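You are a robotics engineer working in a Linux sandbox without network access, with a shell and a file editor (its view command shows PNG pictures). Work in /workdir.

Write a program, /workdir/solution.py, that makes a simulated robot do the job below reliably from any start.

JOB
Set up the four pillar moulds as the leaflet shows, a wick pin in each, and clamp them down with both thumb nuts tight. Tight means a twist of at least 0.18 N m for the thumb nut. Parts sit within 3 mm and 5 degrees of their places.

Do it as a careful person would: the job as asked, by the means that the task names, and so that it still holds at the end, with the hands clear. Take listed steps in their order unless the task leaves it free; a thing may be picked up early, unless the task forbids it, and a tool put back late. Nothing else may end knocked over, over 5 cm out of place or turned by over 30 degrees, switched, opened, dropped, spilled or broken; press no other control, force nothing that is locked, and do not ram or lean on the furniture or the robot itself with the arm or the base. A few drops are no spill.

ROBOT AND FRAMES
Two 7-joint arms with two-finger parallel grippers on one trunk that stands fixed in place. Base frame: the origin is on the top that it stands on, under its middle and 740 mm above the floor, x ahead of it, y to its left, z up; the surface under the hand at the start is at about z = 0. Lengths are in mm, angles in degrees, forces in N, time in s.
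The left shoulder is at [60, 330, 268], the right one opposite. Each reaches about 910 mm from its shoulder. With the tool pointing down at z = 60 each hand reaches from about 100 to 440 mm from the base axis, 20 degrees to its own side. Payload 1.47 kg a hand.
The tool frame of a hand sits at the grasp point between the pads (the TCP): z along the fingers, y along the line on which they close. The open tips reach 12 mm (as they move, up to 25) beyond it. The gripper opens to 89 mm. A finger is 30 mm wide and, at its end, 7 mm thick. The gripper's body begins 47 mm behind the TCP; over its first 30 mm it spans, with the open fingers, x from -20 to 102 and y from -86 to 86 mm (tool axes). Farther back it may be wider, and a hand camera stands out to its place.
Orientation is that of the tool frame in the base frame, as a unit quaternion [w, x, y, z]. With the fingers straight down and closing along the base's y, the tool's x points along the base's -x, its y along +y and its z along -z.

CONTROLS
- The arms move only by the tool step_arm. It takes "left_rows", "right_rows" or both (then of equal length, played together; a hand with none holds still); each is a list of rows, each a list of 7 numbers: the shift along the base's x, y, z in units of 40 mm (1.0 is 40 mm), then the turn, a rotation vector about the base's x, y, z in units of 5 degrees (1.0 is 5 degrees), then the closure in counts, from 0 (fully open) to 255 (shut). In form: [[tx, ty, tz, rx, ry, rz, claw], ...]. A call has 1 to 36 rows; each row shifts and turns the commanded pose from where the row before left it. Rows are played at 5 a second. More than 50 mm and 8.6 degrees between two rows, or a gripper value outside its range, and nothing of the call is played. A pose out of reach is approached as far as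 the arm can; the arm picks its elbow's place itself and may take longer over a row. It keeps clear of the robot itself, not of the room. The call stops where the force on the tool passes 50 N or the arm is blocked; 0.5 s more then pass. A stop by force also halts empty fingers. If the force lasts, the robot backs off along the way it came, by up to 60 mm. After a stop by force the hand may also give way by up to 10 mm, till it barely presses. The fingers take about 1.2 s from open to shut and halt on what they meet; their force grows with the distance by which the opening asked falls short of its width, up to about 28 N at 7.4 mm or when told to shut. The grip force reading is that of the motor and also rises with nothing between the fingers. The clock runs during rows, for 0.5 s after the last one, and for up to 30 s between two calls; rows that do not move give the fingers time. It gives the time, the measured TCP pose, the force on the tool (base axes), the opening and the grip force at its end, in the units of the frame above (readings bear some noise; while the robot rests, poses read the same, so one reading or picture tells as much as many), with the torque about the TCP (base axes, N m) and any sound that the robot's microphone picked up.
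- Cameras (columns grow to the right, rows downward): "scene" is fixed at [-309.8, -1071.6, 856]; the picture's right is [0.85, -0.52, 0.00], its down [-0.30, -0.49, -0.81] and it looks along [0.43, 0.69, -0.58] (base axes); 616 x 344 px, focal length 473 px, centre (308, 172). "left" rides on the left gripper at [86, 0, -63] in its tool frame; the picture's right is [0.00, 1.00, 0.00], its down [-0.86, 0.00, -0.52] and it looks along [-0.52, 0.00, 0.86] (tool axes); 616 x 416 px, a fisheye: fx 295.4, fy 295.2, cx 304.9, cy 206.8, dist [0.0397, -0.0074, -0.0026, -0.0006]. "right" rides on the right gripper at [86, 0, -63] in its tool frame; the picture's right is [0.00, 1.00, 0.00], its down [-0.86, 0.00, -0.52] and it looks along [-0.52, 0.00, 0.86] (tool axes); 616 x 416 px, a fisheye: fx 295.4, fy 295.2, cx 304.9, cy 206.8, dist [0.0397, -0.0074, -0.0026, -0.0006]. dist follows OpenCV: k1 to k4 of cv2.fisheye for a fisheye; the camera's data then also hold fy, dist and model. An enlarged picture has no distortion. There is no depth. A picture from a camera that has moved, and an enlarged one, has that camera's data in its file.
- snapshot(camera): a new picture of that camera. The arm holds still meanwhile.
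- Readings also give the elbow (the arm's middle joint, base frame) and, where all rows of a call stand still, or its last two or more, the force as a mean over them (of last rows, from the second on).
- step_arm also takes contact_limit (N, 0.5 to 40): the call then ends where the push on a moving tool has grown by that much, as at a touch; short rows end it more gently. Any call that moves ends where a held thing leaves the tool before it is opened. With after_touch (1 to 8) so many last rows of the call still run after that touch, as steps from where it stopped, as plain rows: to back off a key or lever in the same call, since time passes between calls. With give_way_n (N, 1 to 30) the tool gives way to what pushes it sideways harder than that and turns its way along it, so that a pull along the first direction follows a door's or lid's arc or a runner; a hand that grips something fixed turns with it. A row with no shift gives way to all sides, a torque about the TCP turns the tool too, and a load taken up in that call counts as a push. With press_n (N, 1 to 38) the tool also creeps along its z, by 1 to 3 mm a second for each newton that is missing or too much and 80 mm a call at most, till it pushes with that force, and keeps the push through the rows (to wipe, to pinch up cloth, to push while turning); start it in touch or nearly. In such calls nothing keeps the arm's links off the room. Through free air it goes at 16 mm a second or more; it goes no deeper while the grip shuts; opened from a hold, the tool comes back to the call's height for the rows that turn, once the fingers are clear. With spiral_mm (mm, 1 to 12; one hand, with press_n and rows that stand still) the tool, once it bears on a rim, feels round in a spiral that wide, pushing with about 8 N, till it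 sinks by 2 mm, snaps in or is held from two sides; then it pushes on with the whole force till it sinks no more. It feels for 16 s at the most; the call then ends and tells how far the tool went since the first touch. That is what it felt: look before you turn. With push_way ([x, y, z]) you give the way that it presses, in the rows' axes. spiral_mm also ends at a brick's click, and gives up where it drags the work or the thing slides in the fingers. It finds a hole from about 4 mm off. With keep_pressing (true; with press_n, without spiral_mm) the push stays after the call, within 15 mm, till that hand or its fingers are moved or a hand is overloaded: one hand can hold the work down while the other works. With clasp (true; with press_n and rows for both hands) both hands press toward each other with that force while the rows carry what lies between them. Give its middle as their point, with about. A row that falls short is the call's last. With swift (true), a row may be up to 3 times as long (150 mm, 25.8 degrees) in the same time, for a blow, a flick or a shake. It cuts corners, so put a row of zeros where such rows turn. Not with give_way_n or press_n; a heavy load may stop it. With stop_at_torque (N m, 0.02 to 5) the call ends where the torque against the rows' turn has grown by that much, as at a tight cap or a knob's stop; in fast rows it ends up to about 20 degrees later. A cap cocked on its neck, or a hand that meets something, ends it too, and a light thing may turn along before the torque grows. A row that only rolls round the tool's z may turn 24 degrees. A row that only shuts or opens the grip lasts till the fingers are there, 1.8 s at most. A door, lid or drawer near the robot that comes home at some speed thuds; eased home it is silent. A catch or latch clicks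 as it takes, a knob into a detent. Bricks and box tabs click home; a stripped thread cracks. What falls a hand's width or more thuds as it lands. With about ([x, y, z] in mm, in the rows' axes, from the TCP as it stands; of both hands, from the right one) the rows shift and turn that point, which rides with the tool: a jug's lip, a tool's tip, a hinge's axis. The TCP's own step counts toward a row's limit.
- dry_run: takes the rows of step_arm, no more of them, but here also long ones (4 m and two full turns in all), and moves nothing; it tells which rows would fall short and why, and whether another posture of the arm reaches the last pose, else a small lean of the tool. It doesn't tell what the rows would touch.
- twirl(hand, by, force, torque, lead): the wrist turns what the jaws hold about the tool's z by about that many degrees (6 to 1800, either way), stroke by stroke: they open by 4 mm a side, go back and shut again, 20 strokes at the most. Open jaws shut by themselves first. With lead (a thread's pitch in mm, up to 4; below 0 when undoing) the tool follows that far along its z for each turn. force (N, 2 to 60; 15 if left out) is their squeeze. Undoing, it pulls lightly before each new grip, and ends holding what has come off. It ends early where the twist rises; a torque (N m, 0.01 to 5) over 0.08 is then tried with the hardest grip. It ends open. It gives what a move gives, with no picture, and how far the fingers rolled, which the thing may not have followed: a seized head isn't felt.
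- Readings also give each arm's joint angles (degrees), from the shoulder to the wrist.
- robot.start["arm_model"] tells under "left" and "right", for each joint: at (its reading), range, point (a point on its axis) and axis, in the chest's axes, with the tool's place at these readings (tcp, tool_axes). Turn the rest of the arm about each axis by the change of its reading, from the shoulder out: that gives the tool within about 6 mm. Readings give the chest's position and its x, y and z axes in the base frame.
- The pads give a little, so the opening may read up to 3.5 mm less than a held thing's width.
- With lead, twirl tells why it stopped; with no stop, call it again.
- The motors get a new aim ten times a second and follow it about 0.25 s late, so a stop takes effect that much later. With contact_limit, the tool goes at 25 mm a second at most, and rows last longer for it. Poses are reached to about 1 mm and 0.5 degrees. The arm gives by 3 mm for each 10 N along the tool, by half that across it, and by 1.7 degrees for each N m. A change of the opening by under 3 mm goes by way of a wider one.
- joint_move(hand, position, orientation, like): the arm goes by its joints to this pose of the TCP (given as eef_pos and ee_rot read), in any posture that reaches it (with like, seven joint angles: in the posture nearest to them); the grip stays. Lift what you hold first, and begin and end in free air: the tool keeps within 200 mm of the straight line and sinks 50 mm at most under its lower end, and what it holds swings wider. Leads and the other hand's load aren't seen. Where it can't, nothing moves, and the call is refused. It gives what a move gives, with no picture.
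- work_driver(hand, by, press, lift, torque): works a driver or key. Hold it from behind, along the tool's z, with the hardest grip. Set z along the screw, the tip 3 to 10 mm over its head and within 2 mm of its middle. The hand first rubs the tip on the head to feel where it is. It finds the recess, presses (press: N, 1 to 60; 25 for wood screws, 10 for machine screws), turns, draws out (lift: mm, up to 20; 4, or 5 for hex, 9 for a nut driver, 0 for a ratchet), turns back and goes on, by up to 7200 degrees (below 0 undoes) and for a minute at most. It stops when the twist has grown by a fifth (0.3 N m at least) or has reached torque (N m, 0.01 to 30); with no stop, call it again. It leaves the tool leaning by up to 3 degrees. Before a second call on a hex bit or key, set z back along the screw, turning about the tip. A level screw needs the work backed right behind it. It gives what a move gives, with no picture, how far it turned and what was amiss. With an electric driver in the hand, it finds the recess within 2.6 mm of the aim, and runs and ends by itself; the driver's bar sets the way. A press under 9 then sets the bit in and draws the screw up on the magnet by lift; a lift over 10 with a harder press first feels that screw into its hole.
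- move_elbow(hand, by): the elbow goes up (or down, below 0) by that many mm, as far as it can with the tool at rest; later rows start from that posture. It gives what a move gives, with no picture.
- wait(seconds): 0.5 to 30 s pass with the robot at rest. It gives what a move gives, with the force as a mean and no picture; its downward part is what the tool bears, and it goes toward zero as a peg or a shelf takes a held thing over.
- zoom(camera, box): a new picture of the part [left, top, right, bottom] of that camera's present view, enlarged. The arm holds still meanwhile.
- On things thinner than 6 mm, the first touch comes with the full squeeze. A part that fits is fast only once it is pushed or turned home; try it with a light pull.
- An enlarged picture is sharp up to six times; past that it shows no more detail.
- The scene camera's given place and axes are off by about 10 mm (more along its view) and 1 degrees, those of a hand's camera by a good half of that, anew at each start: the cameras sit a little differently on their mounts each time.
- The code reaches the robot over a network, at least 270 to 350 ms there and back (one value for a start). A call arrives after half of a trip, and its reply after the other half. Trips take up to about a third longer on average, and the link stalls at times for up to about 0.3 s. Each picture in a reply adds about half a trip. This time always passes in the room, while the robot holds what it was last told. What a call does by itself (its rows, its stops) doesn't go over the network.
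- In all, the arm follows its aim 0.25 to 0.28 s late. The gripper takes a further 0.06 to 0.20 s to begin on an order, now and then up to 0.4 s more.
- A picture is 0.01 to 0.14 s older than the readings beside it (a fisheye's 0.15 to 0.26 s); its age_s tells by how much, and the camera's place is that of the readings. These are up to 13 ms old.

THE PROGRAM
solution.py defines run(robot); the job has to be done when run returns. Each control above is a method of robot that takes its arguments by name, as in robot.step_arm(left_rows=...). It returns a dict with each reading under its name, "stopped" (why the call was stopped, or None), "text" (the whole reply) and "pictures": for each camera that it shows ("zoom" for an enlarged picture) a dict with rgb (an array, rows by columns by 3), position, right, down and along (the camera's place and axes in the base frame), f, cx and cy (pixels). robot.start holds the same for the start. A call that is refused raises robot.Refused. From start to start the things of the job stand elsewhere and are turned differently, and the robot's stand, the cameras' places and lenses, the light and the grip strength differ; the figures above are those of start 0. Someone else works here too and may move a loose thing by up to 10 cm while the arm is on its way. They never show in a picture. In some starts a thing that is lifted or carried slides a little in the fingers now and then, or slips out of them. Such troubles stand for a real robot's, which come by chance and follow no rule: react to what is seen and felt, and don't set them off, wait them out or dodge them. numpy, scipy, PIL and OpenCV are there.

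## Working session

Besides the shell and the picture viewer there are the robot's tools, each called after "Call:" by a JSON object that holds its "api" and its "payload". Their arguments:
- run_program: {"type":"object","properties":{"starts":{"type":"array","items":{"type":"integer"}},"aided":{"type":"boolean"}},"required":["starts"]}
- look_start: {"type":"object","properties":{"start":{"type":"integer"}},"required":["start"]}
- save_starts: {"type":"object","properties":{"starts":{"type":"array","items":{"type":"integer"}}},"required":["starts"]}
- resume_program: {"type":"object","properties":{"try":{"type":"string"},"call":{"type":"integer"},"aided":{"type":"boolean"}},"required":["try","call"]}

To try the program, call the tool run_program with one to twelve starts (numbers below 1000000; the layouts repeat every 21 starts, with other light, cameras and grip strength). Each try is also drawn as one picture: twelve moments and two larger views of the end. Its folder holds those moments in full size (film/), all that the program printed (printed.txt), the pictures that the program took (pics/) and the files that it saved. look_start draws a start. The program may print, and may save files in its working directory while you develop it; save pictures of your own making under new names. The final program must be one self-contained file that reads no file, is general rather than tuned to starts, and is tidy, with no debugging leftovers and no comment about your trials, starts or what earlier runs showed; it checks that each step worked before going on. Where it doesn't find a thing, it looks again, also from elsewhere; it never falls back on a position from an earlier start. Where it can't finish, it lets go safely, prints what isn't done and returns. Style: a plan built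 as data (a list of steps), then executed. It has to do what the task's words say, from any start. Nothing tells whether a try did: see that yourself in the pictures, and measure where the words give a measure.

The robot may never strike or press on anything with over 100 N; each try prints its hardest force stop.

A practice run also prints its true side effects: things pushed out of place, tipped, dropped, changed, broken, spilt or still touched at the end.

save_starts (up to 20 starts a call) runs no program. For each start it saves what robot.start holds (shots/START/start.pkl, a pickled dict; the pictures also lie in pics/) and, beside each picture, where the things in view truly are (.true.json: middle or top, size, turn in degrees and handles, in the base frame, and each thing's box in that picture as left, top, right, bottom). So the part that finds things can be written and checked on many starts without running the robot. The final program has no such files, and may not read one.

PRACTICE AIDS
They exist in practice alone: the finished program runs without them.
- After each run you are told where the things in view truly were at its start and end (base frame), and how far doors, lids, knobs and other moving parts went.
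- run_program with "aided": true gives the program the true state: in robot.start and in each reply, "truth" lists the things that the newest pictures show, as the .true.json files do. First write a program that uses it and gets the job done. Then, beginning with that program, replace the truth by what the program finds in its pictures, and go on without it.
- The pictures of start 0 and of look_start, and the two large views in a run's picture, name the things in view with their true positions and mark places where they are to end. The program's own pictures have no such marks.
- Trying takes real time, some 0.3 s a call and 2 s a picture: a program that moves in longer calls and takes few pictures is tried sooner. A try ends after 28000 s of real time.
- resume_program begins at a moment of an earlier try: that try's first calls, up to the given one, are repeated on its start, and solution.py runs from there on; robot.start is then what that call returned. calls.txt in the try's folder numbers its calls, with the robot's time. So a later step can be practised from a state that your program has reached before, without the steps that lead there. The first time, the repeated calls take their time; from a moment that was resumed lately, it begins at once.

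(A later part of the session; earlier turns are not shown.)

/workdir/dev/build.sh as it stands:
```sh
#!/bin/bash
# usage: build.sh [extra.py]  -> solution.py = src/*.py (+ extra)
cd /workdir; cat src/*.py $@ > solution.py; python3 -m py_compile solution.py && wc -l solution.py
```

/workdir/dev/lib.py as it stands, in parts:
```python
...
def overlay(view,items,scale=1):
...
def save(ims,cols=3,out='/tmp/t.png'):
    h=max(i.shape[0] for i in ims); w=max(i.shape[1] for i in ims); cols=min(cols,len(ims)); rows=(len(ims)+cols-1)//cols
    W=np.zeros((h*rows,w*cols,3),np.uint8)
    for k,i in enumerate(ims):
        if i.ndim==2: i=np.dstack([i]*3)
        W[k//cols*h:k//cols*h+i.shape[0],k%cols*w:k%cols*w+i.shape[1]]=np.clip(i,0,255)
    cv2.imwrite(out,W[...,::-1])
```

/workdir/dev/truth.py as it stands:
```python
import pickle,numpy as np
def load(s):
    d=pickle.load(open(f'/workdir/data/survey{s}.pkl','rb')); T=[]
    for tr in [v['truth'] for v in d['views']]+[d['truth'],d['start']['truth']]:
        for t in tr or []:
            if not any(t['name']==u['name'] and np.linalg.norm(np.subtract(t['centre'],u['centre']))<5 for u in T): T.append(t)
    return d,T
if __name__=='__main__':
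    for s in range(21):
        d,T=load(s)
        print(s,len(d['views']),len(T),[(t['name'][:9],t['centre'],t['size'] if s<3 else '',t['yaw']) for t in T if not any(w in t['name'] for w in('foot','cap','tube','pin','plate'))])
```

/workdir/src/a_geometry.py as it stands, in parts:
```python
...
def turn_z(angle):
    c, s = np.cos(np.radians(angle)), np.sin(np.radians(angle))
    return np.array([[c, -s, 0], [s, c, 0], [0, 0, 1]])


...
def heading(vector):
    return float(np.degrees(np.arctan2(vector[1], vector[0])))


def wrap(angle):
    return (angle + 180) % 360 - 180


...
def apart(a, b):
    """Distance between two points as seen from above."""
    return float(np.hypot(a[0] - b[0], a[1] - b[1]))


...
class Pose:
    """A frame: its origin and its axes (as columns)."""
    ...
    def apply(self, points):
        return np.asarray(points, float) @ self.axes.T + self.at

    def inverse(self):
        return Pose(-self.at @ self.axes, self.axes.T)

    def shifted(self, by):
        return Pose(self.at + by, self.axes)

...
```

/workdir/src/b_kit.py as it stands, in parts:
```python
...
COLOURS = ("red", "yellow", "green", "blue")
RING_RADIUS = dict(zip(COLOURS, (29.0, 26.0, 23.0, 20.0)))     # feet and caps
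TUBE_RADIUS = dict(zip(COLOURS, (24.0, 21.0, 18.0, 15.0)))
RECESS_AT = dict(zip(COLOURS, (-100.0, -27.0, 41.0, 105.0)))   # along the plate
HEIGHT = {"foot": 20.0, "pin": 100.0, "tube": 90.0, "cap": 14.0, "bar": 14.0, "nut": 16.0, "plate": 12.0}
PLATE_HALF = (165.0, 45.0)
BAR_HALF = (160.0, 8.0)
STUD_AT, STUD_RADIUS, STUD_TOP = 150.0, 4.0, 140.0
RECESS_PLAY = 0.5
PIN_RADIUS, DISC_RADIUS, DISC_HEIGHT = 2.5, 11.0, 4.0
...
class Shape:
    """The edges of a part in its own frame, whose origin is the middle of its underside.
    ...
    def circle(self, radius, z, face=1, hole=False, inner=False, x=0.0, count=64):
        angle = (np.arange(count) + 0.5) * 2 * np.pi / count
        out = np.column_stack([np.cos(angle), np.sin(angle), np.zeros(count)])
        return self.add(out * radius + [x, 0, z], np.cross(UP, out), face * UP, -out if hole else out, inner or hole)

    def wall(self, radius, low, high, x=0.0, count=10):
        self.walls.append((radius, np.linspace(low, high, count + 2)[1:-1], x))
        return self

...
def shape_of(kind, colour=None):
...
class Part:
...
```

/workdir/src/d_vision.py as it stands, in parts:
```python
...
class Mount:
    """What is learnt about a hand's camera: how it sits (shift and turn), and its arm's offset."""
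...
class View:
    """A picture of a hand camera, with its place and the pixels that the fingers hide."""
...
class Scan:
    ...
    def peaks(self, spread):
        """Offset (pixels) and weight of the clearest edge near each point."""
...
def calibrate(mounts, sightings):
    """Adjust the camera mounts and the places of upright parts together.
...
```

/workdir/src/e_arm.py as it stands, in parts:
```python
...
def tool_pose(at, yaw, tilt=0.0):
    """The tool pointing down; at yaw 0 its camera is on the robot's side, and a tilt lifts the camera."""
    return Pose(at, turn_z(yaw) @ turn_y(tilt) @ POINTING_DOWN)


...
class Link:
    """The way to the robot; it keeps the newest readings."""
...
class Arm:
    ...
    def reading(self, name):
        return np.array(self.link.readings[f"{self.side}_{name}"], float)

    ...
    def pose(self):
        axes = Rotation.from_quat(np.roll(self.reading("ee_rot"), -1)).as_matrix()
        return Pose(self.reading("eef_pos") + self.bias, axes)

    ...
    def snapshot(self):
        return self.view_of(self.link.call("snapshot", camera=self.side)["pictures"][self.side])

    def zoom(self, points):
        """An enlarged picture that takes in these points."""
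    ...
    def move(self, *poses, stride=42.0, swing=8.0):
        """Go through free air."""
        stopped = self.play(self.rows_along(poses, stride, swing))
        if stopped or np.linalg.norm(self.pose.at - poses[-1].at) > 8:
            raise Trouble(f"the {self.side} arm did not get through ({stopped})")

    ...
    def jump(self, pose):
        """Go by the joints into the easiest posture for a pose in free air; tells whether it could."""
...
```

```bash
cd /workdir; cat > dev/x1.py <<'E'
import pickle
SURVEY=[(430,130,20),(350,0,90),(170,100,170),(330,250,180),(450,430,-30),(330,520,200)]
def run(robot):
    link=Link(robot); arms={s:Arm(link,s) for s in SIDES}; out=[]; T=list(robot.start['truth'])
    def keep(tag,arm,v,extra=None):
        out.append(dict(tag=tag,side=arm.side,view=dict(rgb=v.rgb,position=v.given.at,right=v.given.axes[:,0],down=v.given.axes[:,1],along=v.given.axes[:,2],f=v.focal[0],fy=v.focal[1],cx=v.centre[0],cy=v.centre[1],dist=v.distortion,model='fisheye' if v.distortion is not None else None),reading=arm.reading('eef_pos'),rot=arm.reading('ee_rot'),opening=arm.opening,extra=extra))
    orig=link.call
    def call(c,**k):
        r=orig(c,**k)
        for t in r.get('truth') or []:
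            if not any(t['name']==u['name'] and np.linalg.norm(np.subtract(t['centre'],u['centre']))<5 for u in T): T.append(t)
        return r
    link.call=call
    sg={'left':1,'right':-1}
    for a in arms.values(): p=a.pose; a.move(Pose([*p.at[:2],max(350,p.at[2])],p.axes))
    def park(s): assert arms[s].jump(tool_pose([200,700*sg[s],380],-110*sg[s]))
    def cam_at(c,yaw,tilt):
        R=tool_pose([0,0,0],yaw,tilt); return Pose(np.array(c)-R.apply(CAMERA_ON_TOOL.at),R.axes)
    park('right')
    for s in SIDES:
        a=arms[s]
        for x,y,yaw in SURVEY:
            assert a.jump(cam_at([x,y*sg[s],410],yaw*sg[s],20)); keep('survey',a,a.snapshot())
        col=[t for t in T if t['name'].split()[-1] in('foot','cap')]
        t=min(col,key=lambda t:apart(t['centre'],[270,30*sg[s]])); P=np.array(t['centre'],float)
        az=heading(P-SHOULDER[s])
        a.jump(tool_pose([*P[:2],300],az+30))
        for spin,z,tilt,off in[(30,185,0,0),(130,185,0,0),(230,185,0,0),(330,185,0,0),(300,300,0,60),(210,200,25,0),(120,300,0,60),(50,200,25,0),(100,185,0,-40),(280,185,0,-40)]:
            R=tool_pose([*P[:2],z],az+spin,tilt); R=R.shifted(-turn_z(az+spin)@[off+tilt*2,0,0])
            if not a.jump(R): print('no',s,spin); continue
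            keep('cal',a,a.zoom(P+35*np.array([[1,1,0],[-1,1,0],[1,-1,0],[-1,-1,0]])),t['name'])
        pl=[t for t in T if 'plate' in t['name']][0]; PL=Pose([*pl['centre'][:2],0],turn_z(pl['yaw']))
        def box(c,r): return np.array(c)+r*np.array([[1,1,0],[-1,1,0],[1,-1,0],[-1,-1,0]])
        for x,yaw in ([(-90,10),(90,10),(-90,100),(90,-80)] if s=='left' else [(-90,0),(90,0)]):
            c=PL.apply([x,0,0])
            if not a.jump(tool_pose([c[0]-20,c[1],230],yaw+pl['yaw']+90+(0 if abs(wrap(yaw+pl['yaw']+90-heading(c-SHOULDER[s])))>15 else 30))): print('no plate',s,x,yaw); continue
            keep('plate',a,a.zoom(PL.apply([[x+dx,dy,0] for dx in(-95,95) for dy in(-50,50)])))
            keep('stud',a,a.zoom(box(PL.apply([np.sign(x)*150,0,130]),10)))
            keep('whole',a,a.snapshot())
        park(s)
    pickle.dump(dict(out=out,T=T),open('cal.pkl','wb'))
E
dev/build.sh dev/x1.py
```

```text
707 solution.py
```

Call:
{"api": "run_program", "payload": {"starts": [1,7,10,15], "aided": true}}

```text
start 1: the program ran to its end; ended at 160 s after 95 calls; force stops 0; side effects: none; picture: runs/012_start1/film.png
truly, at the start (base frame, mm): mould base plate middle [394.0, 106.0, 70.0], turned -96.0 degrees; red mould foot middle [454.0, 351.0, 10.0], turned 176.0 degrees; wick pin middle [389.0, -92.0, 50.0], turned -90.0 degrees; widest mould tube middle [526.0, 352.0, 45.0], turned -85.0 degrees; red centring cap middle [292.0, -189.0, 7.0], turned -53.0 degrees; yellow mould foot middle [213.0, 351.0, 10.0], turned -87.0 degrees; wick pin middle [424.0, -184.0, 50.0], turned -59.0 degrees; wide mould tube middle [426.0, 457.0, 45.0], turned -36.0 degrees; yellow centring cap middle [276.0, 113.0, 7.0], turned -71.0 degrees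; green mould foot middle [366.0, 348.0, 10.0], turned -36.0 degrees; wick pin middle [503.0, -122.0, 50.0], turned -119.0 degrees; slim mould tube middle [70.0, 227.0, 45.0], turned 177.0 degrees; green centring cap middle [262.0, 16.0, 7.0], turned -146.0 degrees; blue mould foot middle [351.0, 453.0, 10.0], turned -27.0 degrees; wick pin middle [511.0, -178.0, 50.0], turned -61.0 degrees; slimmest mould tube middle [236.0, 184.0, 45.0], turned 78.0 degrees
truly, at the end (base frame, mm): mould base plate middle [394.0, 106.0, 70.0], turned -96.0 degrees; wick pin middle [389.0, -92.0, 50.0], turned -90.0 degrees; red centring cap middle [292.0, -189.0, 7.0], turned -53.0 degrees; wick pin middle [424.0, -184.0, 50.0], turned -59.0 degrees; yellow centring cap middle [276.0, 113.0, 7.0], turned -71.0 degrees; wick pin middle [503.0, -122.0, 50.0], turned -119.0 degrees; slim mould tube middle [70.0, 227.0, 45.0], turned 177.0 degrees; green centring cap middle [262.0, 16.0, 7.0], turned -146.0 degrees; wick pin middle [511.0, -178.0, 50.0], turned -61.0 degrees; slimmest mould tube middle [236.0, 184.0, 45.0], turned 78.0 degrees; blue centring cap middle [448.0, -246.0, 7.0], turned -35.0 degrees; clamp bar middle [499.0, 115.0, 21.0], turned -90.0 degrees; thumb nut middle [622.0, 364.0, 9.0], turned 36.0 degrees; thumb nut middle [174.0, 0.0, 9.0], turned -162.0 degrees; grooved post middle [149.0, -544.0, 84.0], turned -90.0 degrees; yellow glass pane middle [309.0, -549.0, 69.0], turned 0.0 degrees

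start 7: the program ran to its end; ended at 160 s after 95 calls; force stops 0; side effects: none; picture: runs/012_start7/film.png
truly, at the start (base frame, mm): mould base plate middle [368.0, 119.0, 70.0], turned -88.0 degrees; red mould foot middle [202.0, 80.0, 10.0], turned -48.0 degrees; wick pin middle [420.0, -157.0, 50.0], turned -78.0 degrees; widest mould tube middle [507.0, 343.0, 45.0], turned 57.0 degrees; red centring cap middle [357.0, -309.0, 7.0], turned -47.0 degrees; yellow mould foot middle [235.0, 215.0, 10.0], turned 154.0 degrees; wick pin middle [462.0, -220.0, 50.0], turned -78.0 degrees; wide mould tube middle [237.0, 320.0, 45.0], turned -6.0 degrees; yellow centring cap middle [638.0, -212.0, 7.0], turned -45.0 degrees; green mould foot middle [630.0, 360.0, 10.0], turned 2.0 degrees; wick pin middle [470.0, -149.0, 50.0], turned -53.0 degrees; slim mould tube middle [384.0, 366.0, 45.0], turned -119.0 degrees; green centring cap middle [262.0, -192.0, 7.0], turned -101.0 degrees; blue mould foot middle [310.0, 459.0, 10.0], turned -98.0 degrees; wick pin middle [443.0, -260.0, 50.0], turned -88.0 degrees; slimmest mould tube middle [173.0, -35.0, 45.0], turned -114.0 degrees
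truly, at the end (base frame, mm): mould base plate middle [368.0, 119.0, 70.0], turned -88.0 degrees; red mould foot middle [202.0, 80.0, 10.0], turned -48.0 degrees; wick pin middle [420.0, -157.0, 50.0], turned -78.0 degrees; widest mould tube middle [507.0, 343.0, 45.0], turned 57.0 degrees; red centring cap middle [357.0, -309.0, 7.0], turned -47.0 degrees; yellow mould foot middle [235.0, 215.0, 10.0], turned 154.0 degrees; wick pin middle [462.0, -220.0, 50.0], turned -78.0 degrees; wide mould tube middle [237.0, 320.0, 45.0], turned -6.0 degrees; yellow centring cap middle [638.0, -212.0, 7.0], turned -45.0 degrees; green mould foot middle [630.0, 360.0, 10.0], turned 2.0 degrees; wick pin middle [470.0, -149.0, 50.0], turned -53.0 degrees; green centring cap middle [262.0, -192.0, 7.0], turned -101.0 degrees; blue mould foot middle [310.0, 459.0, 10.0], turned -98.0 degrees; wick pin middle [443.0, -260.0, 50.0], turned -88.0 degrees; slimmest mould tube middle [173.0, -35.0, 45.0], turned -114.0 degrees; blue centring cap middle [342.0, -146.0, 7.0], turned 142.0 degrees

start 10: the program ran to its end; ended at 164 s after 95 calls; force stops 0; side effects: none; picture: runs/012_start10/film.png
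truly, at the start (base frame, mm): mould base plate middle [369.0, 15.0, 70.0], turned -90.0 degrees; red mould foot middle [144.0, 63.0, 10.0], turned 154.0 degrees; wick pin middle [406.0, -221.0, 50.0], turned -72.0 degrees; widest mould tube middle [257.0, 388.0, 45.0], turned 12.0 degrees; red centring cap middle [85.0, -170.0, 7.0], turned -45.0 degrees; yellow mould foot middle [157.0, 158.0, 10.0], turned -17.0 degrees; wick pin middle [344.0, -299.0, 50.0], turned -94.0 degrees; wide mould tube middle [508.0, 271.0, 45.0], turned -168.0 degrees; yellow centring cap middle [176.0, -370.0, 7.0], turned 130.0 degrees; green mould foot middle [494.0, 350.0, 10.0], turned -104.0 degrees; wick pin middle [468.0, -181.0, 50.0], turned -85.0 degrees; slim mould tube middle [423.0, 293.0, 45.0], turned -119.0 degrees; green centring cap middle [208.0, -271.0, 7.0], turned -152.0 degrees; blue mould foot middle [225.0, 257.0, 10.0], turned -157.0 degrees; wick pin middle [515.0, -281.0, 50.0], turned -68.0 degrees; slimmest mould tube middle [280.0, 105.0, 45.0], turned 23.0 degrees
truly, at the end (base frame, mm): mould base plate middle [369.0, 15.0, 70.0], turned -90.0 degrees; red mould foot middle [144.0, 63.0, 10.0], turned 154.0 degrees; wick pin middle [406.0, -221.0, 50.0], turned -72.0 degrees; widest mould tube middle [257.0, 388.0, 45.0], turned 12.0 degrees; red centring cap middle [85.0, -170.0, 7.0], turned -45.0 degrees; yellow mould foot middle [157.0, 158.0, 10.0], turned -17.0 degrees; wick pin middle [344.0, -299.0, 50.0], turned -94.0 degrees; wide mould tube middle [508.0, 271.0, 45.0], turned -168.0 degrees; yellow centring cap middle [176.0, -370.0, 7.0], turned 130.0 degrees; green mould foot middle [494.0, 350.0, 10.0], turned -104.0 degrees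; wick pin middle [468.0, -181.0, 50.0], turned -85.0 degrees; slim mould tube middle [423.0, 293.0, 45.0], turned -119.0 degrees; green centring cap middle [208.0, -271.0, 7.0], turned -152.0 degrees; blue mould foot middle [225.0, 257.0, 10.0], turned -157.0 degrees; wick pin middle [515.0, -281.0, 50.0], turned -68.0 degrees; slimmest mould tube middle [280.0, 105.0, 45.0], turned 23.0 degrees

start 15: the program ran to its end; ended at 157 s after 95 calls; force stops 0; side effects: none; picture: runs/012_start15/film.png
truly, at the start (base frame, mm): mould base plate middle [388.0, 119.0, 70.0], turned -90.0 degrees; red mould foot middle [201.0, 512.0, 10.0], turned -80.0 degrees; wick pin middle [463.0, -77.0, 50.0], turned -115.0 degrees; widest mould tube middle [283.0, 411.0, 45.0], turned 98.0 degrees; red centring cap middle [274.0, -261.0, 7.0], turned 142.0 degrees; yellow mould foot middle [198.0, 274.0, 10.0], turned 139.0 degrees; wick pin middle [409.0, -112.0, 50.0], turned -65.0 degrees; wide mould tube middle [489.0, 435.0, 45.0], turned 73.0 degrees; yellow centring cap middle [313.0, -118.0, 7.0], turned 15.0 degrees; green mould foot middle [258.0, 4.0, 10.0], turned -154.0 degrees; wick pin middle [462.0, -172.0, 50.0], turned -99.0 degrees; slim mould tube middle [640.0, 344.0, 45.0], turned -90.0 degrees; green centring cap middle [368.0, -230.0, 7.0], turned -137.0 degrees; blue mould foot middle [594.0, 458.0, 10.0], turned 16.0 degrees; wick pin middle [445.0, -244.0, 50.0], turned -81.0 degrees; slimmest mould tube middle [271.0, 176.0, 45.0], turned 51.0 degrees
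truly, at the end (base frame, mm): mould base plate middle [388.0, 119.0, 70.0], turned -90.0 degrees; red mould foot middle [201.0, 512.0, 10.0], turned -80.0 degrees; wick pin middle [463.0, -77.0, 50.0], turned -115.0 degrees; widest mould tube middle [283.0, 411.0, 45.0], turned 98.0 degrees; red centring cap middle [274.0, -261.0, 7.0], turned 142.0 degrees; yellow mould foot middle [198.0, 274.0, 10.0], turned 139.0 degrees; wick pin middle [409.0, -112.0, 50.0], turned -65.0 degrees; wide mould tube middle [489.0, 435.0, 45.0], turned 73.0 degrees; yellow centring cap middle [313.0, -118.0, 7.0], turned 15.0 degrees; green mould foot middle [258.0, 4.0, 10.0], turned -154.0 degrees; wick pin middle [462.0, -172.0, 50.0], turned -99.0 degrees; slim mould tube middle [640.0, 344.0, 45.0], turned -90.0 degrees; green centring cap middle [368.0, -230.0, 7.0], turned -137.0 degrees; blue mould foot middle [594.0, 458.0, 10.0], turned 16.0 degrees; wick pin middle [445.0, -244.0, 50.0], turned -81.0 degrees; slimmest mould tube middle [271.0, 176.0, 45.0], turned 51.0 degrees
```

```bash
cd /workdir; cat > dev/cal.py <<'E'
from lib import *
def getcal(s,use=lambda i,o:True,verbose=False):
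    D=pickle.load(open(f'/workdir/runs/012_start{s}/cal.pkl','rb')); T=D['T']; O=D['out']
    mounts={'left':Mount(),'right':Mount()}
    for o in O: o['v']=View(o['view'],mounts[o['side']],o['opening'])
    parts=[(Part(t['name'].split()[-1],t['name'].split()[0],Pose([*t['centre'][:2],0])),t) for t in T if t['name'].split()[-1] in('foot','cap') and t['name'].split()[0] in COLOURS]
    for span,tags in ((12,['survey']),(3,['survey']),(5,['survey','cal']),(1.5,['survey','cal'])):
        S=[]
        for p,t in parts:
            sc=[]
            for i,o in enumerate(O):
                if o['tag'] not in tags or not use(i,o): continue
                f=fit(p.shape,p.pose,[o['v']],[SHIFT_X,SHIFT_Y],[span,span])
                if f.points and f.scans[0].share>0.8 and f.scans[0].scale<1.9 and f.quality>0.7: sc+=f.scans
            S.append((p,sc))
        calibrate(list(mounts.values()),S)
    return D,mounts,parts
E
cat > /tmp/g.py <<'E'
import sys; sys.path.insert(0,'/workdir/dev')
from cal import *
for s in (1,7,10,15):
  for name,use in (('survey',lambda i,o:o['tag']=='survey'),('all',lambda i,o:True)):
    D,mounts,parts=getcal(s,use)
    E=np.array([p.pose.at[:2]-t['centre'][:2] for p,t in parts])
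    print(s,name,mounts['left'].error,mounts['right'].error,'err',E.mean(0),E.std(0))
    R=[]
    for o in D['out']:
        if o['tag']=='cal':
            p=[p for p,t in parts if t['name']==o['extra']][0]
            f=fit(p.shape,p.pose,[o['v']],[SHIFT_X,SHIFT_Y],[4,4]); g=fit(p.shape,f.pose,[o['v']],[SHIFT_X,SHIFT_Y,SHIFT_Z],[0,0,0])
            R.append([*(f.pose.at-p.pose.at)[:2],g.pose.at[2],f.quality,f.scans[0].peaks(.25)[0].mean()*f.scans[0].scale])
    R=np.array(R); print('    rms',np.sqrt((R**2).mean(0)),'mean',R.mean(0),'max',np.abs(R).max(0))
E
python3 /tmp/g.py
```

```text
1 survey [-1.38  1.4   3.64 -0.06  0.17 -0.22  0.03  0.18 -0.05] [  0.92   5.33 -14.03  -0.2   -0.34  -0.09  -0.02  -0.17   0.23] err [-0.44 -1.02] [0.34 0.35]
    rms [0.73 0.82 0.68 0.99 0.06] mean [-0.08  0.04 -0.48  0.99 -0.04] max [1.12 1.29 1.4  1.   0.12]
1 all [-2.2   0.12  3.51 -0.2   0.25 -0.16  0.14  0.26 -0.27] [ -0.29   3.34 -13.83  -0.4   -0.23  -0.07  -0.1   -0.21   0.19] err [-0.37 -0.89] [0.26 0.37]
    rms [0.16 0.24 1.14 0.99 0.1 ] mean [-0.02 -0.02 -1.07  0.99 -0.1 ] max [0.37 0.48 2.07 1.   0.14]
7 survey [ 1.39  0.98 -3.64 -0.37  0.11  0.17 -0.17  0.18  0.06] [-0.77  1.43  2.02  0.38 -0.01  0.04  0.17 -0.17 -0.03] err [ 1.15 -1.05] [0.65 0.47]
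    rms [0.87 0.84 1.08 0.96 0.1 ] mean [ 0.29  0.02 -0.8   0.96 -0.08] max [1.82 1.52 2.47 1.   0.19]
7 all [-0.03  0.85 -3.03 -0.26  0.2   0.27 -0.34  0.02 -0.05] [-2.46  0.8   2.41  0.34  0.19  0.09  0.38  0.02  0.17] err [ 1.14 -0.97] [0.8  0.51]
    rms [0.21 0.25 1.59 0.92 0.16] mean [-0.02 -0.03 -1.42  0.92 -0.15] max [0.5  0.72 2.88 1.   0.23]
10 survey [-2.62  0.58 14.39 -0.42  0.   -0.25  0.19  0.06 -0.22] [  6.6   -1.39 -11.76  -0.67  -0.43  -0.2   -0.18  -0.05   0.18] err [-0.47  0.47] [0.39 0.67]
    rms [1.1  0.97 1.65 0.9  0.17] mean [-0.13  0.08 -0.28  0.9  -0.01] max [2.32 1.75 3.12 1.   0.24]
10 all [-4.67  2.32 16.96  0.01  0.18 -0.09  0.33 -0.26 -0.06] [  4.61  -2.83 -12.    -0.81  -0.24  -0.14  -0.29   0.29   0.3 ] err [-0.37  0.75] [0.49 0.48]
    rms [0.2  0.17 1.56 0.92 0.15] mean [-0.06 -0.04 -1.29  0.91 -0.14] max [0.47 0.35 3.19 1.   0.24]
15 survey [ 6.08 -2.96  6.44 -0.11  0.27 -0.74 -0.12  0.08 -0.11] [ 2.51  6.51 -5.66  0.06 -0.09  0.09  0.12 -0.07  0.11] err [0.26 0.5 ] [0.51 0.42]
    rms [0.7  0.75 1.46 0.95 0.11] mean [ 0.01 -0.01 -1.2   0.95 -0.09] max [1.34 1.35 2.86 0.99 0.2 ]
15 all [ 5.12 -3.88  7.26 -0.15  0.34 -0.64  0.06 -0.27  0.01] [ 1.11  5.4  -5.38 -0.04  0.06  0.12 -0.02  0.31  0.18] err [0.22 0.7 ] [0.66 0.49]
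    rms [0.16 0.22 2.09 0.89 0.16] mean [-0.01 -0.01 -1.95  0.89 -0.15] max [0.34 0.38 3.58 0.99 0.23]
```

```bash
cd /workdir; cat > /tmp/g.py <<'E'
import sys; sys.path.insert(0,'/workdir/dev')
from cal import *
def circ(views,c,r,span=3):
    p=Pose(c)
    for sp in (span,1,0,0):
        f=fit(Shape().circle(r,0,hole=True),p,views,[SHIFT_X,SHIFT_Y,SHIFT_Z],[sp,sp,sp/2]); p=f.pose
        o=np.concatenate([sc.peaks(.5)[0]*sc.scale for sc in f.scans]); r-=np.median(o)
    return p.at,r,f.quality
for s in (1,7,10,15):
    D,mounts,parts=getcal(s)
    t=[t for t in D['T'] if 'plate' in t['name']][0]
    V=[o['v'] for o in D['out'] if o['tag']=='plate']; W=[o['v'] for o in D['out'] if o['tag']=='whole']; SV=[o['v'] for o in D['out'] if o['tag']=='stud']
    P=Pose([*t['centre'][:2],0],turn_z(t['yaw']))
    box=Shape('light',-1).box(*PLATE_HALF,12,spacing=4)
    f=fit(box,P,V,[SHIFT_X,SHIFT_Y,TURN_Z],[3,3,1]); P=f.pose
    print(s,P.at,round(P.yaw,2),t['centre'],f.quality)
    for c in COLOURS:
        at,r,q=circ(V,P.apply([RECESS_AT[c],0,12]),RING_RADIUS[c]+.5); print('   ',c,P.inverse().apply(at),round(r,2),round(q,2))
    for x in(-150,150):
        sh=Shape().circle(2.5,0,inner=True,count=24).wall(4,-100,-25,count=30)
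        f=fit(sh,Pose(P.apply([x,0,140])),SV+V,[SHIFT_X,SHIFT_Y],[3,3]); print('   stud',P.inverse().apply(f.pose.at),f.quality,np.median(np.concatenate([sc.peaks(.5)[0]*sc.scale for sc in f.scans])))
    if s==1: save([overlay(v,[(shape_of('plate'),P)],1.5) for v in V[:2]]+[overlay(v,[(sh,Pose(P.apply([x,0,140]))) for x in(-150,150)],1.5) for v in SV[:2]],2)
E
python3 /tmp/g.py
```

```text
1 [395.27 106.29   0.  ] -96.4 [394.0, 106.0, 70.0] 0.3661989468481983
    red [-98.47  -2.11  16.33] 29.75 0.99
    yellow [-24.84  -1.63  15.72] 26.92 0.91
    green [43.52 -1.25 15.33] 23.88 0.98
    blue [105.48  -1.13  15.87] 20.91 0.92
   stud [-149.17   -3.12  140.  ] 0.5140435284526083 -0.01927612445982009
   stud [152.33  -1.57 140.  ] 0.5425071712156831 -0.017976438305849312
7 [371.   119.31   0.  ] -87.66 [368.0, 119.0, 70.0] 0.3703614451331547
    red [-99.1   -1.08   9.99] 29.18 0.92
    yellow [-24.99  -1.73  15.45] 26.94 0.96
    green [43.11 -2.17 15.88] 23.93 0.91
    blue [105.05  -2.64  16.44] 20.89 0.94
   stud [-149.77   -1.96  140.  ] 0.4801775295816585 -0.0012675040962581055
   stud [152.73  -1.18 140.  ] 0.4429591658985214 -0.015670152928304884
10 [370.52  17.52   0.  ] -90.0 [369.0, 15.0, 70.0] 0.4078269019018526
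    red [-98.42  -1.46   9.27] 29.27 0.95
    yellow [-24.49  -2.37  16.02] 26.83 0.88
    green [43.47 -2.15 15.66] 23.9 1.0
    blue [105.58  -2.22  15.82] 20.91 1.0
   stud [-149.21   -2.79  140.  ] 0.5215253555053255 -0.009104393338519316
   stud [152.55  -3.01 140.  ] 0.529822198316576 -0.03303633036331305
15 [390.12 121.17   0.  ] -90.33 [388.0, 119.0, 70.0] 0.40903876135874173
    red [-98.87  -1.76  10.27] 29.12 0.84
    yellow [-24.43  -1.77  15.14] 26.6 0.79
    green [43.35 -2.34 16.07] 23.92 0.95
    blue [105.07  -2.48  16.46] 20.92 1.0
   stud [-147.93   -1.47  140.  ] 0.5023179850544511 -0.020757193376747307
   stud [152.04  -3.34 140.  ] 0.5305851267853102 -0.038587159062818566
```

View /tmp/t.png

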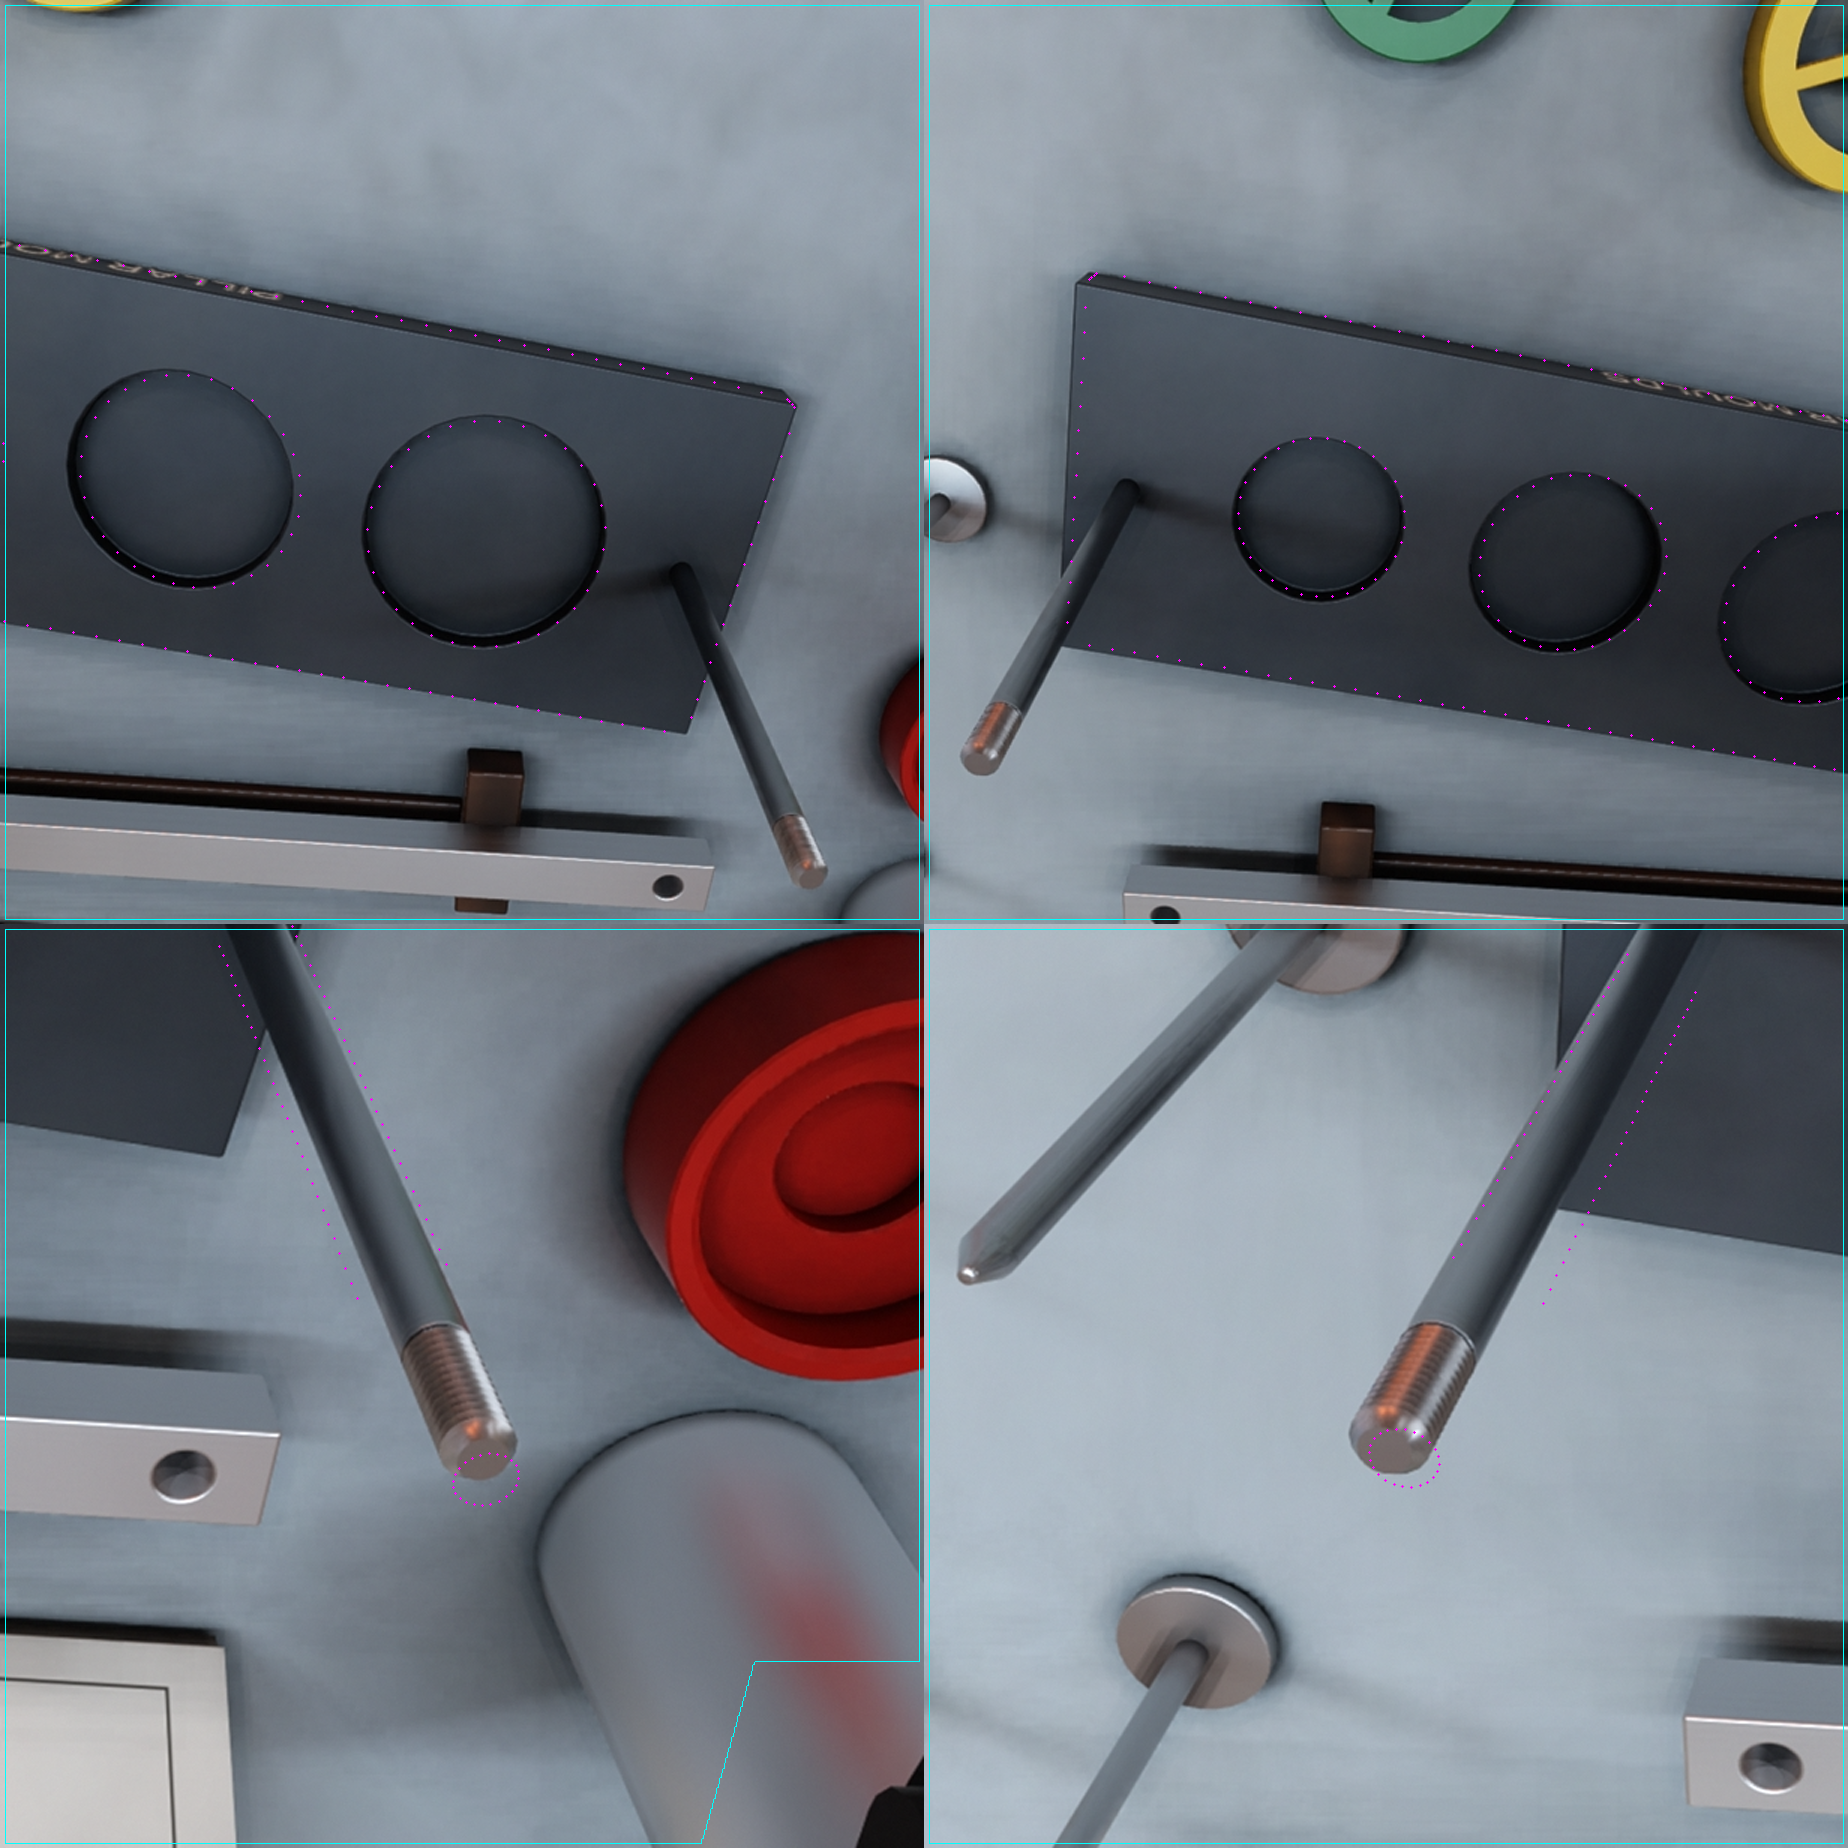

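```bash
cd /workdir; sed -i 's/(-100.0, -27.0, 41.0, 105.0)/(-100.0, -26.0, 42.0, 104.0)/; s/"nut": 16.0, "plate": 12.0/"nut": 18.0, "plate": 16.0/; s/150.0, 4.0, 140.0/150.0, 3.0, 140.0/; s/RECESS_PLAY = 0.5/RECESS_PLAY = 0.9/' src/b_kit.py
cat > /tmp/g.py <<'E'
import sys; sys.path.insert(0,'/workdir/dev')
from cal import *
def circ(views,c,r,span=3):
    p=Pose(c)
    for sp in (span,span/3,0,0):
        f=fit(Shape().circle(r,0,hole=True),p,views,[SHIFT_X,SHIFT_Y,SHIFT_Z],[sp,sp,sp]); p=f.pose
        if not f.scans: return p.at,0,0
        o=np.concatenate([sc.peaks(.5)[0]*sc.scale for sc in f.scans]); r-=np.median(o)
    return p.at,r,f.quality
ims=[]
for s in (1,7,10,15):
    D,mounts,parts=getcal(s)
    t=[t for t in D['T'] if 'plate' in t['name']][0]
    V=[o['v'] for o in D['out'] if o['tag']=='plate']; W=[o['v'] for o in D['out'] if o['tag']=='whole']; SV=[o['v'] for o in D['out'] if o['tag']=='stud']
    P=Pose([*t['centre'][:2],0],turn_z(t['yaw']))
    box=Shape('light',-1).box(*PLATE_HALF,16,spacing=4)
    f=fit(box,P,V,[SHIFT_X,SHIFT_Y,TURN_Z],[3,3,1]); P=f.pose
    print(s,P.at,round(P.yaw,2),t['centre'],f.quality)
    for c in COLOURS:
        at,r,q=circ(V,P.apply([RECESS_AT[c],0,16]),RING_RADIUS[c]+.9,1); print('   ',c,P.inverse().apply(at),round(r,2),round(q,2),end='')
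    print()
    for x in(-150,150):
        sh=Shape().circle(1.9,0,inner=True,count=24).circle(3,-1.5,count=24).wall(3,-100,-3,count=30)
        f=fit(sh,Pose(P.apply([x,0,140])),SV+V,[SHIFT_X,SHIFT_Y],[2,2]); at,r,q=circ(SV,f.pose.at,1.9,.7); print('   stud',P.inverse().apply(f.pose.at),round(f.quality,2),'top',P.inverse().apply(at),round(r,2))
    if s==1:
        B=Pose([499-.4,115-.9,14],turn_z(-90))
        for x in(-150,150):
            at,r,q=circ(SV+V,B.apply([x,0,14]),3.8,2); print('hole',at,r,q)
        ims+=[overlay(v,[(shape_of('plate'),P),(shape_of('bar'),B)],1.2) for v in V[:2]]+[overlay(v,[(sh,Pose(P.apply([x,0,140]))) for x in(-150,150)]+[(shape_of('bar'),B),(shape_of('pin'),fit(shape_of('pin'),Pose([389,-93,0]),SV+V,[SHIFT_X,SHIFT_Y],[2,2]).pose)],1.2) for v in SV[:2]]
        p=[p for p,t in parts if t['name']=='red mould foot'][0]
        for r,z in((26,20),(24.5,18),(24.3,10),(24.3,8),(12,10),(12,8),(11.5,5),(11.5,7)):
            print('foot',r,z,circ(SV,[*p.pose.at[:2],z],r,1))
save(ims,2)
E
python3 /tmp/g.py
```

```text
1 [393.61 104.89   0.  ] -96.12 [394.0, 106.0, 70.0] 0.747392952672988
    red [-100.15   -0.06   15.95] 29.82 1.0    yellow [-26.41   0.01  15.45] 26.96 0.96    green [41.98  0.03 15.38] 23.89 0.97    blue [103.97   0.01  15.53] 20.93 0.98
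   stud [-150.55    0.28  140.  ] 0.84 top [-150.53    0.33  140.09] 1.98
   stud [150.08   0.15 140.  ] 0.91 top [149.67  -0.14 140.67] 2.03
hole [497.83 264.31  28.67] 4.050702329425564 0.9652550825889357
hole [498.01 -35.26  28.68] 4.1568829719056755 0.919431279620853
foot 26 20 (array([453.12, 351.06,  19.6 ]), np.float64(25.79844694639823), 0.6112325710116967)
foot 24.5 18 (array([452.78, 350.  ,  19.13]), np.float64(24.303392363931916), 0.9541984732824428)
foot 24.3 10 (array([452.71, 349.75,  13.75]), np.float64(24.215092488587242), 0.7012025783619172)
foot 24.3 8 (array([455.17, 352.61,   7.58]), np.float64(24.091834258264505), 0.6226716244638844)
foot 12 10 (array([452.52, 349.93,  10.78]), np.float64(11.653481177352656), 0.9801324503311258)
foot 12 8 (array([452.52, 349.93,  10.78]), np.float64(11.65357381767632), 0.9801324503311258)
foot 11.5 5 (array([452.8 , 349.65,   6.15]), np.float64(11.427087003999532), 0.46336074764508)
foot 11.5 7 (array([452.76, 349.87,  10.37]), np.float64(11.524192183364125), 0.9411764705882353)
7 [369.24 118.12   0.  ] -87.97 [368.0, 119.0, 70.0] 0.8447667610734431
    red [-100.18   -0.08   14.83] 30.0 1.0    yellow [-26.12  -0.06  15.43] 26.94 0.96    green [41.96 -0.09 15.76] 23.93 0.94    blue [103.94  -0.25  16.43] 20.9 0.94
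   stud [-150.31    0.03  140.  ] 0.93 top [-150.35   -0.13  140.1 ] 2.06
   stud [150.04   0.59 140.  ] 0.8 top [149.56  -0.28 141.4 ] 2.02
10 [368.58  15.76   0.  ] -90.1 [369.0, 15.0, 70.0] 0.8933314536244819
    red [-100.22    0.01   14.33] 30.04 1.0    yellow [-26.24  -0.47  16.02] 26.83 0.88    green [41.72 -0.08 15.55] 23.91 1.0    blue [103.87  -0.    15.56] 20.93 1.0
   stud [-150.29   -0.12  140.  ] 0.84 top [-150.47   -0.04  140.6 ] 2.0
   stud [150.19   0.31 140.  ] 0.91 top [150.03  -0.08 141.28] 1.96
15 [387.83 119.78   0.  ] -90.3 [388.0, 119.0, 70.0] 0.7525334066053919
    red [-99.96  -0.12  15.84] 29.9 0.91    yellow [-26.02  -0.11  15.74] 26.92 0.94    green [41.97 -0.04 15.88] 23.92 0.96    blue [103.73  -0.18  16.26] 20.93 1.0
   stud [-150.07   -0.05  140.  ] 0.87 top [-149.91   -0.09  140.78] 1.99
   stud [150.13   0.06 140.  ] 0.85 top [150.03  -0.24 140.77] 1.99
```

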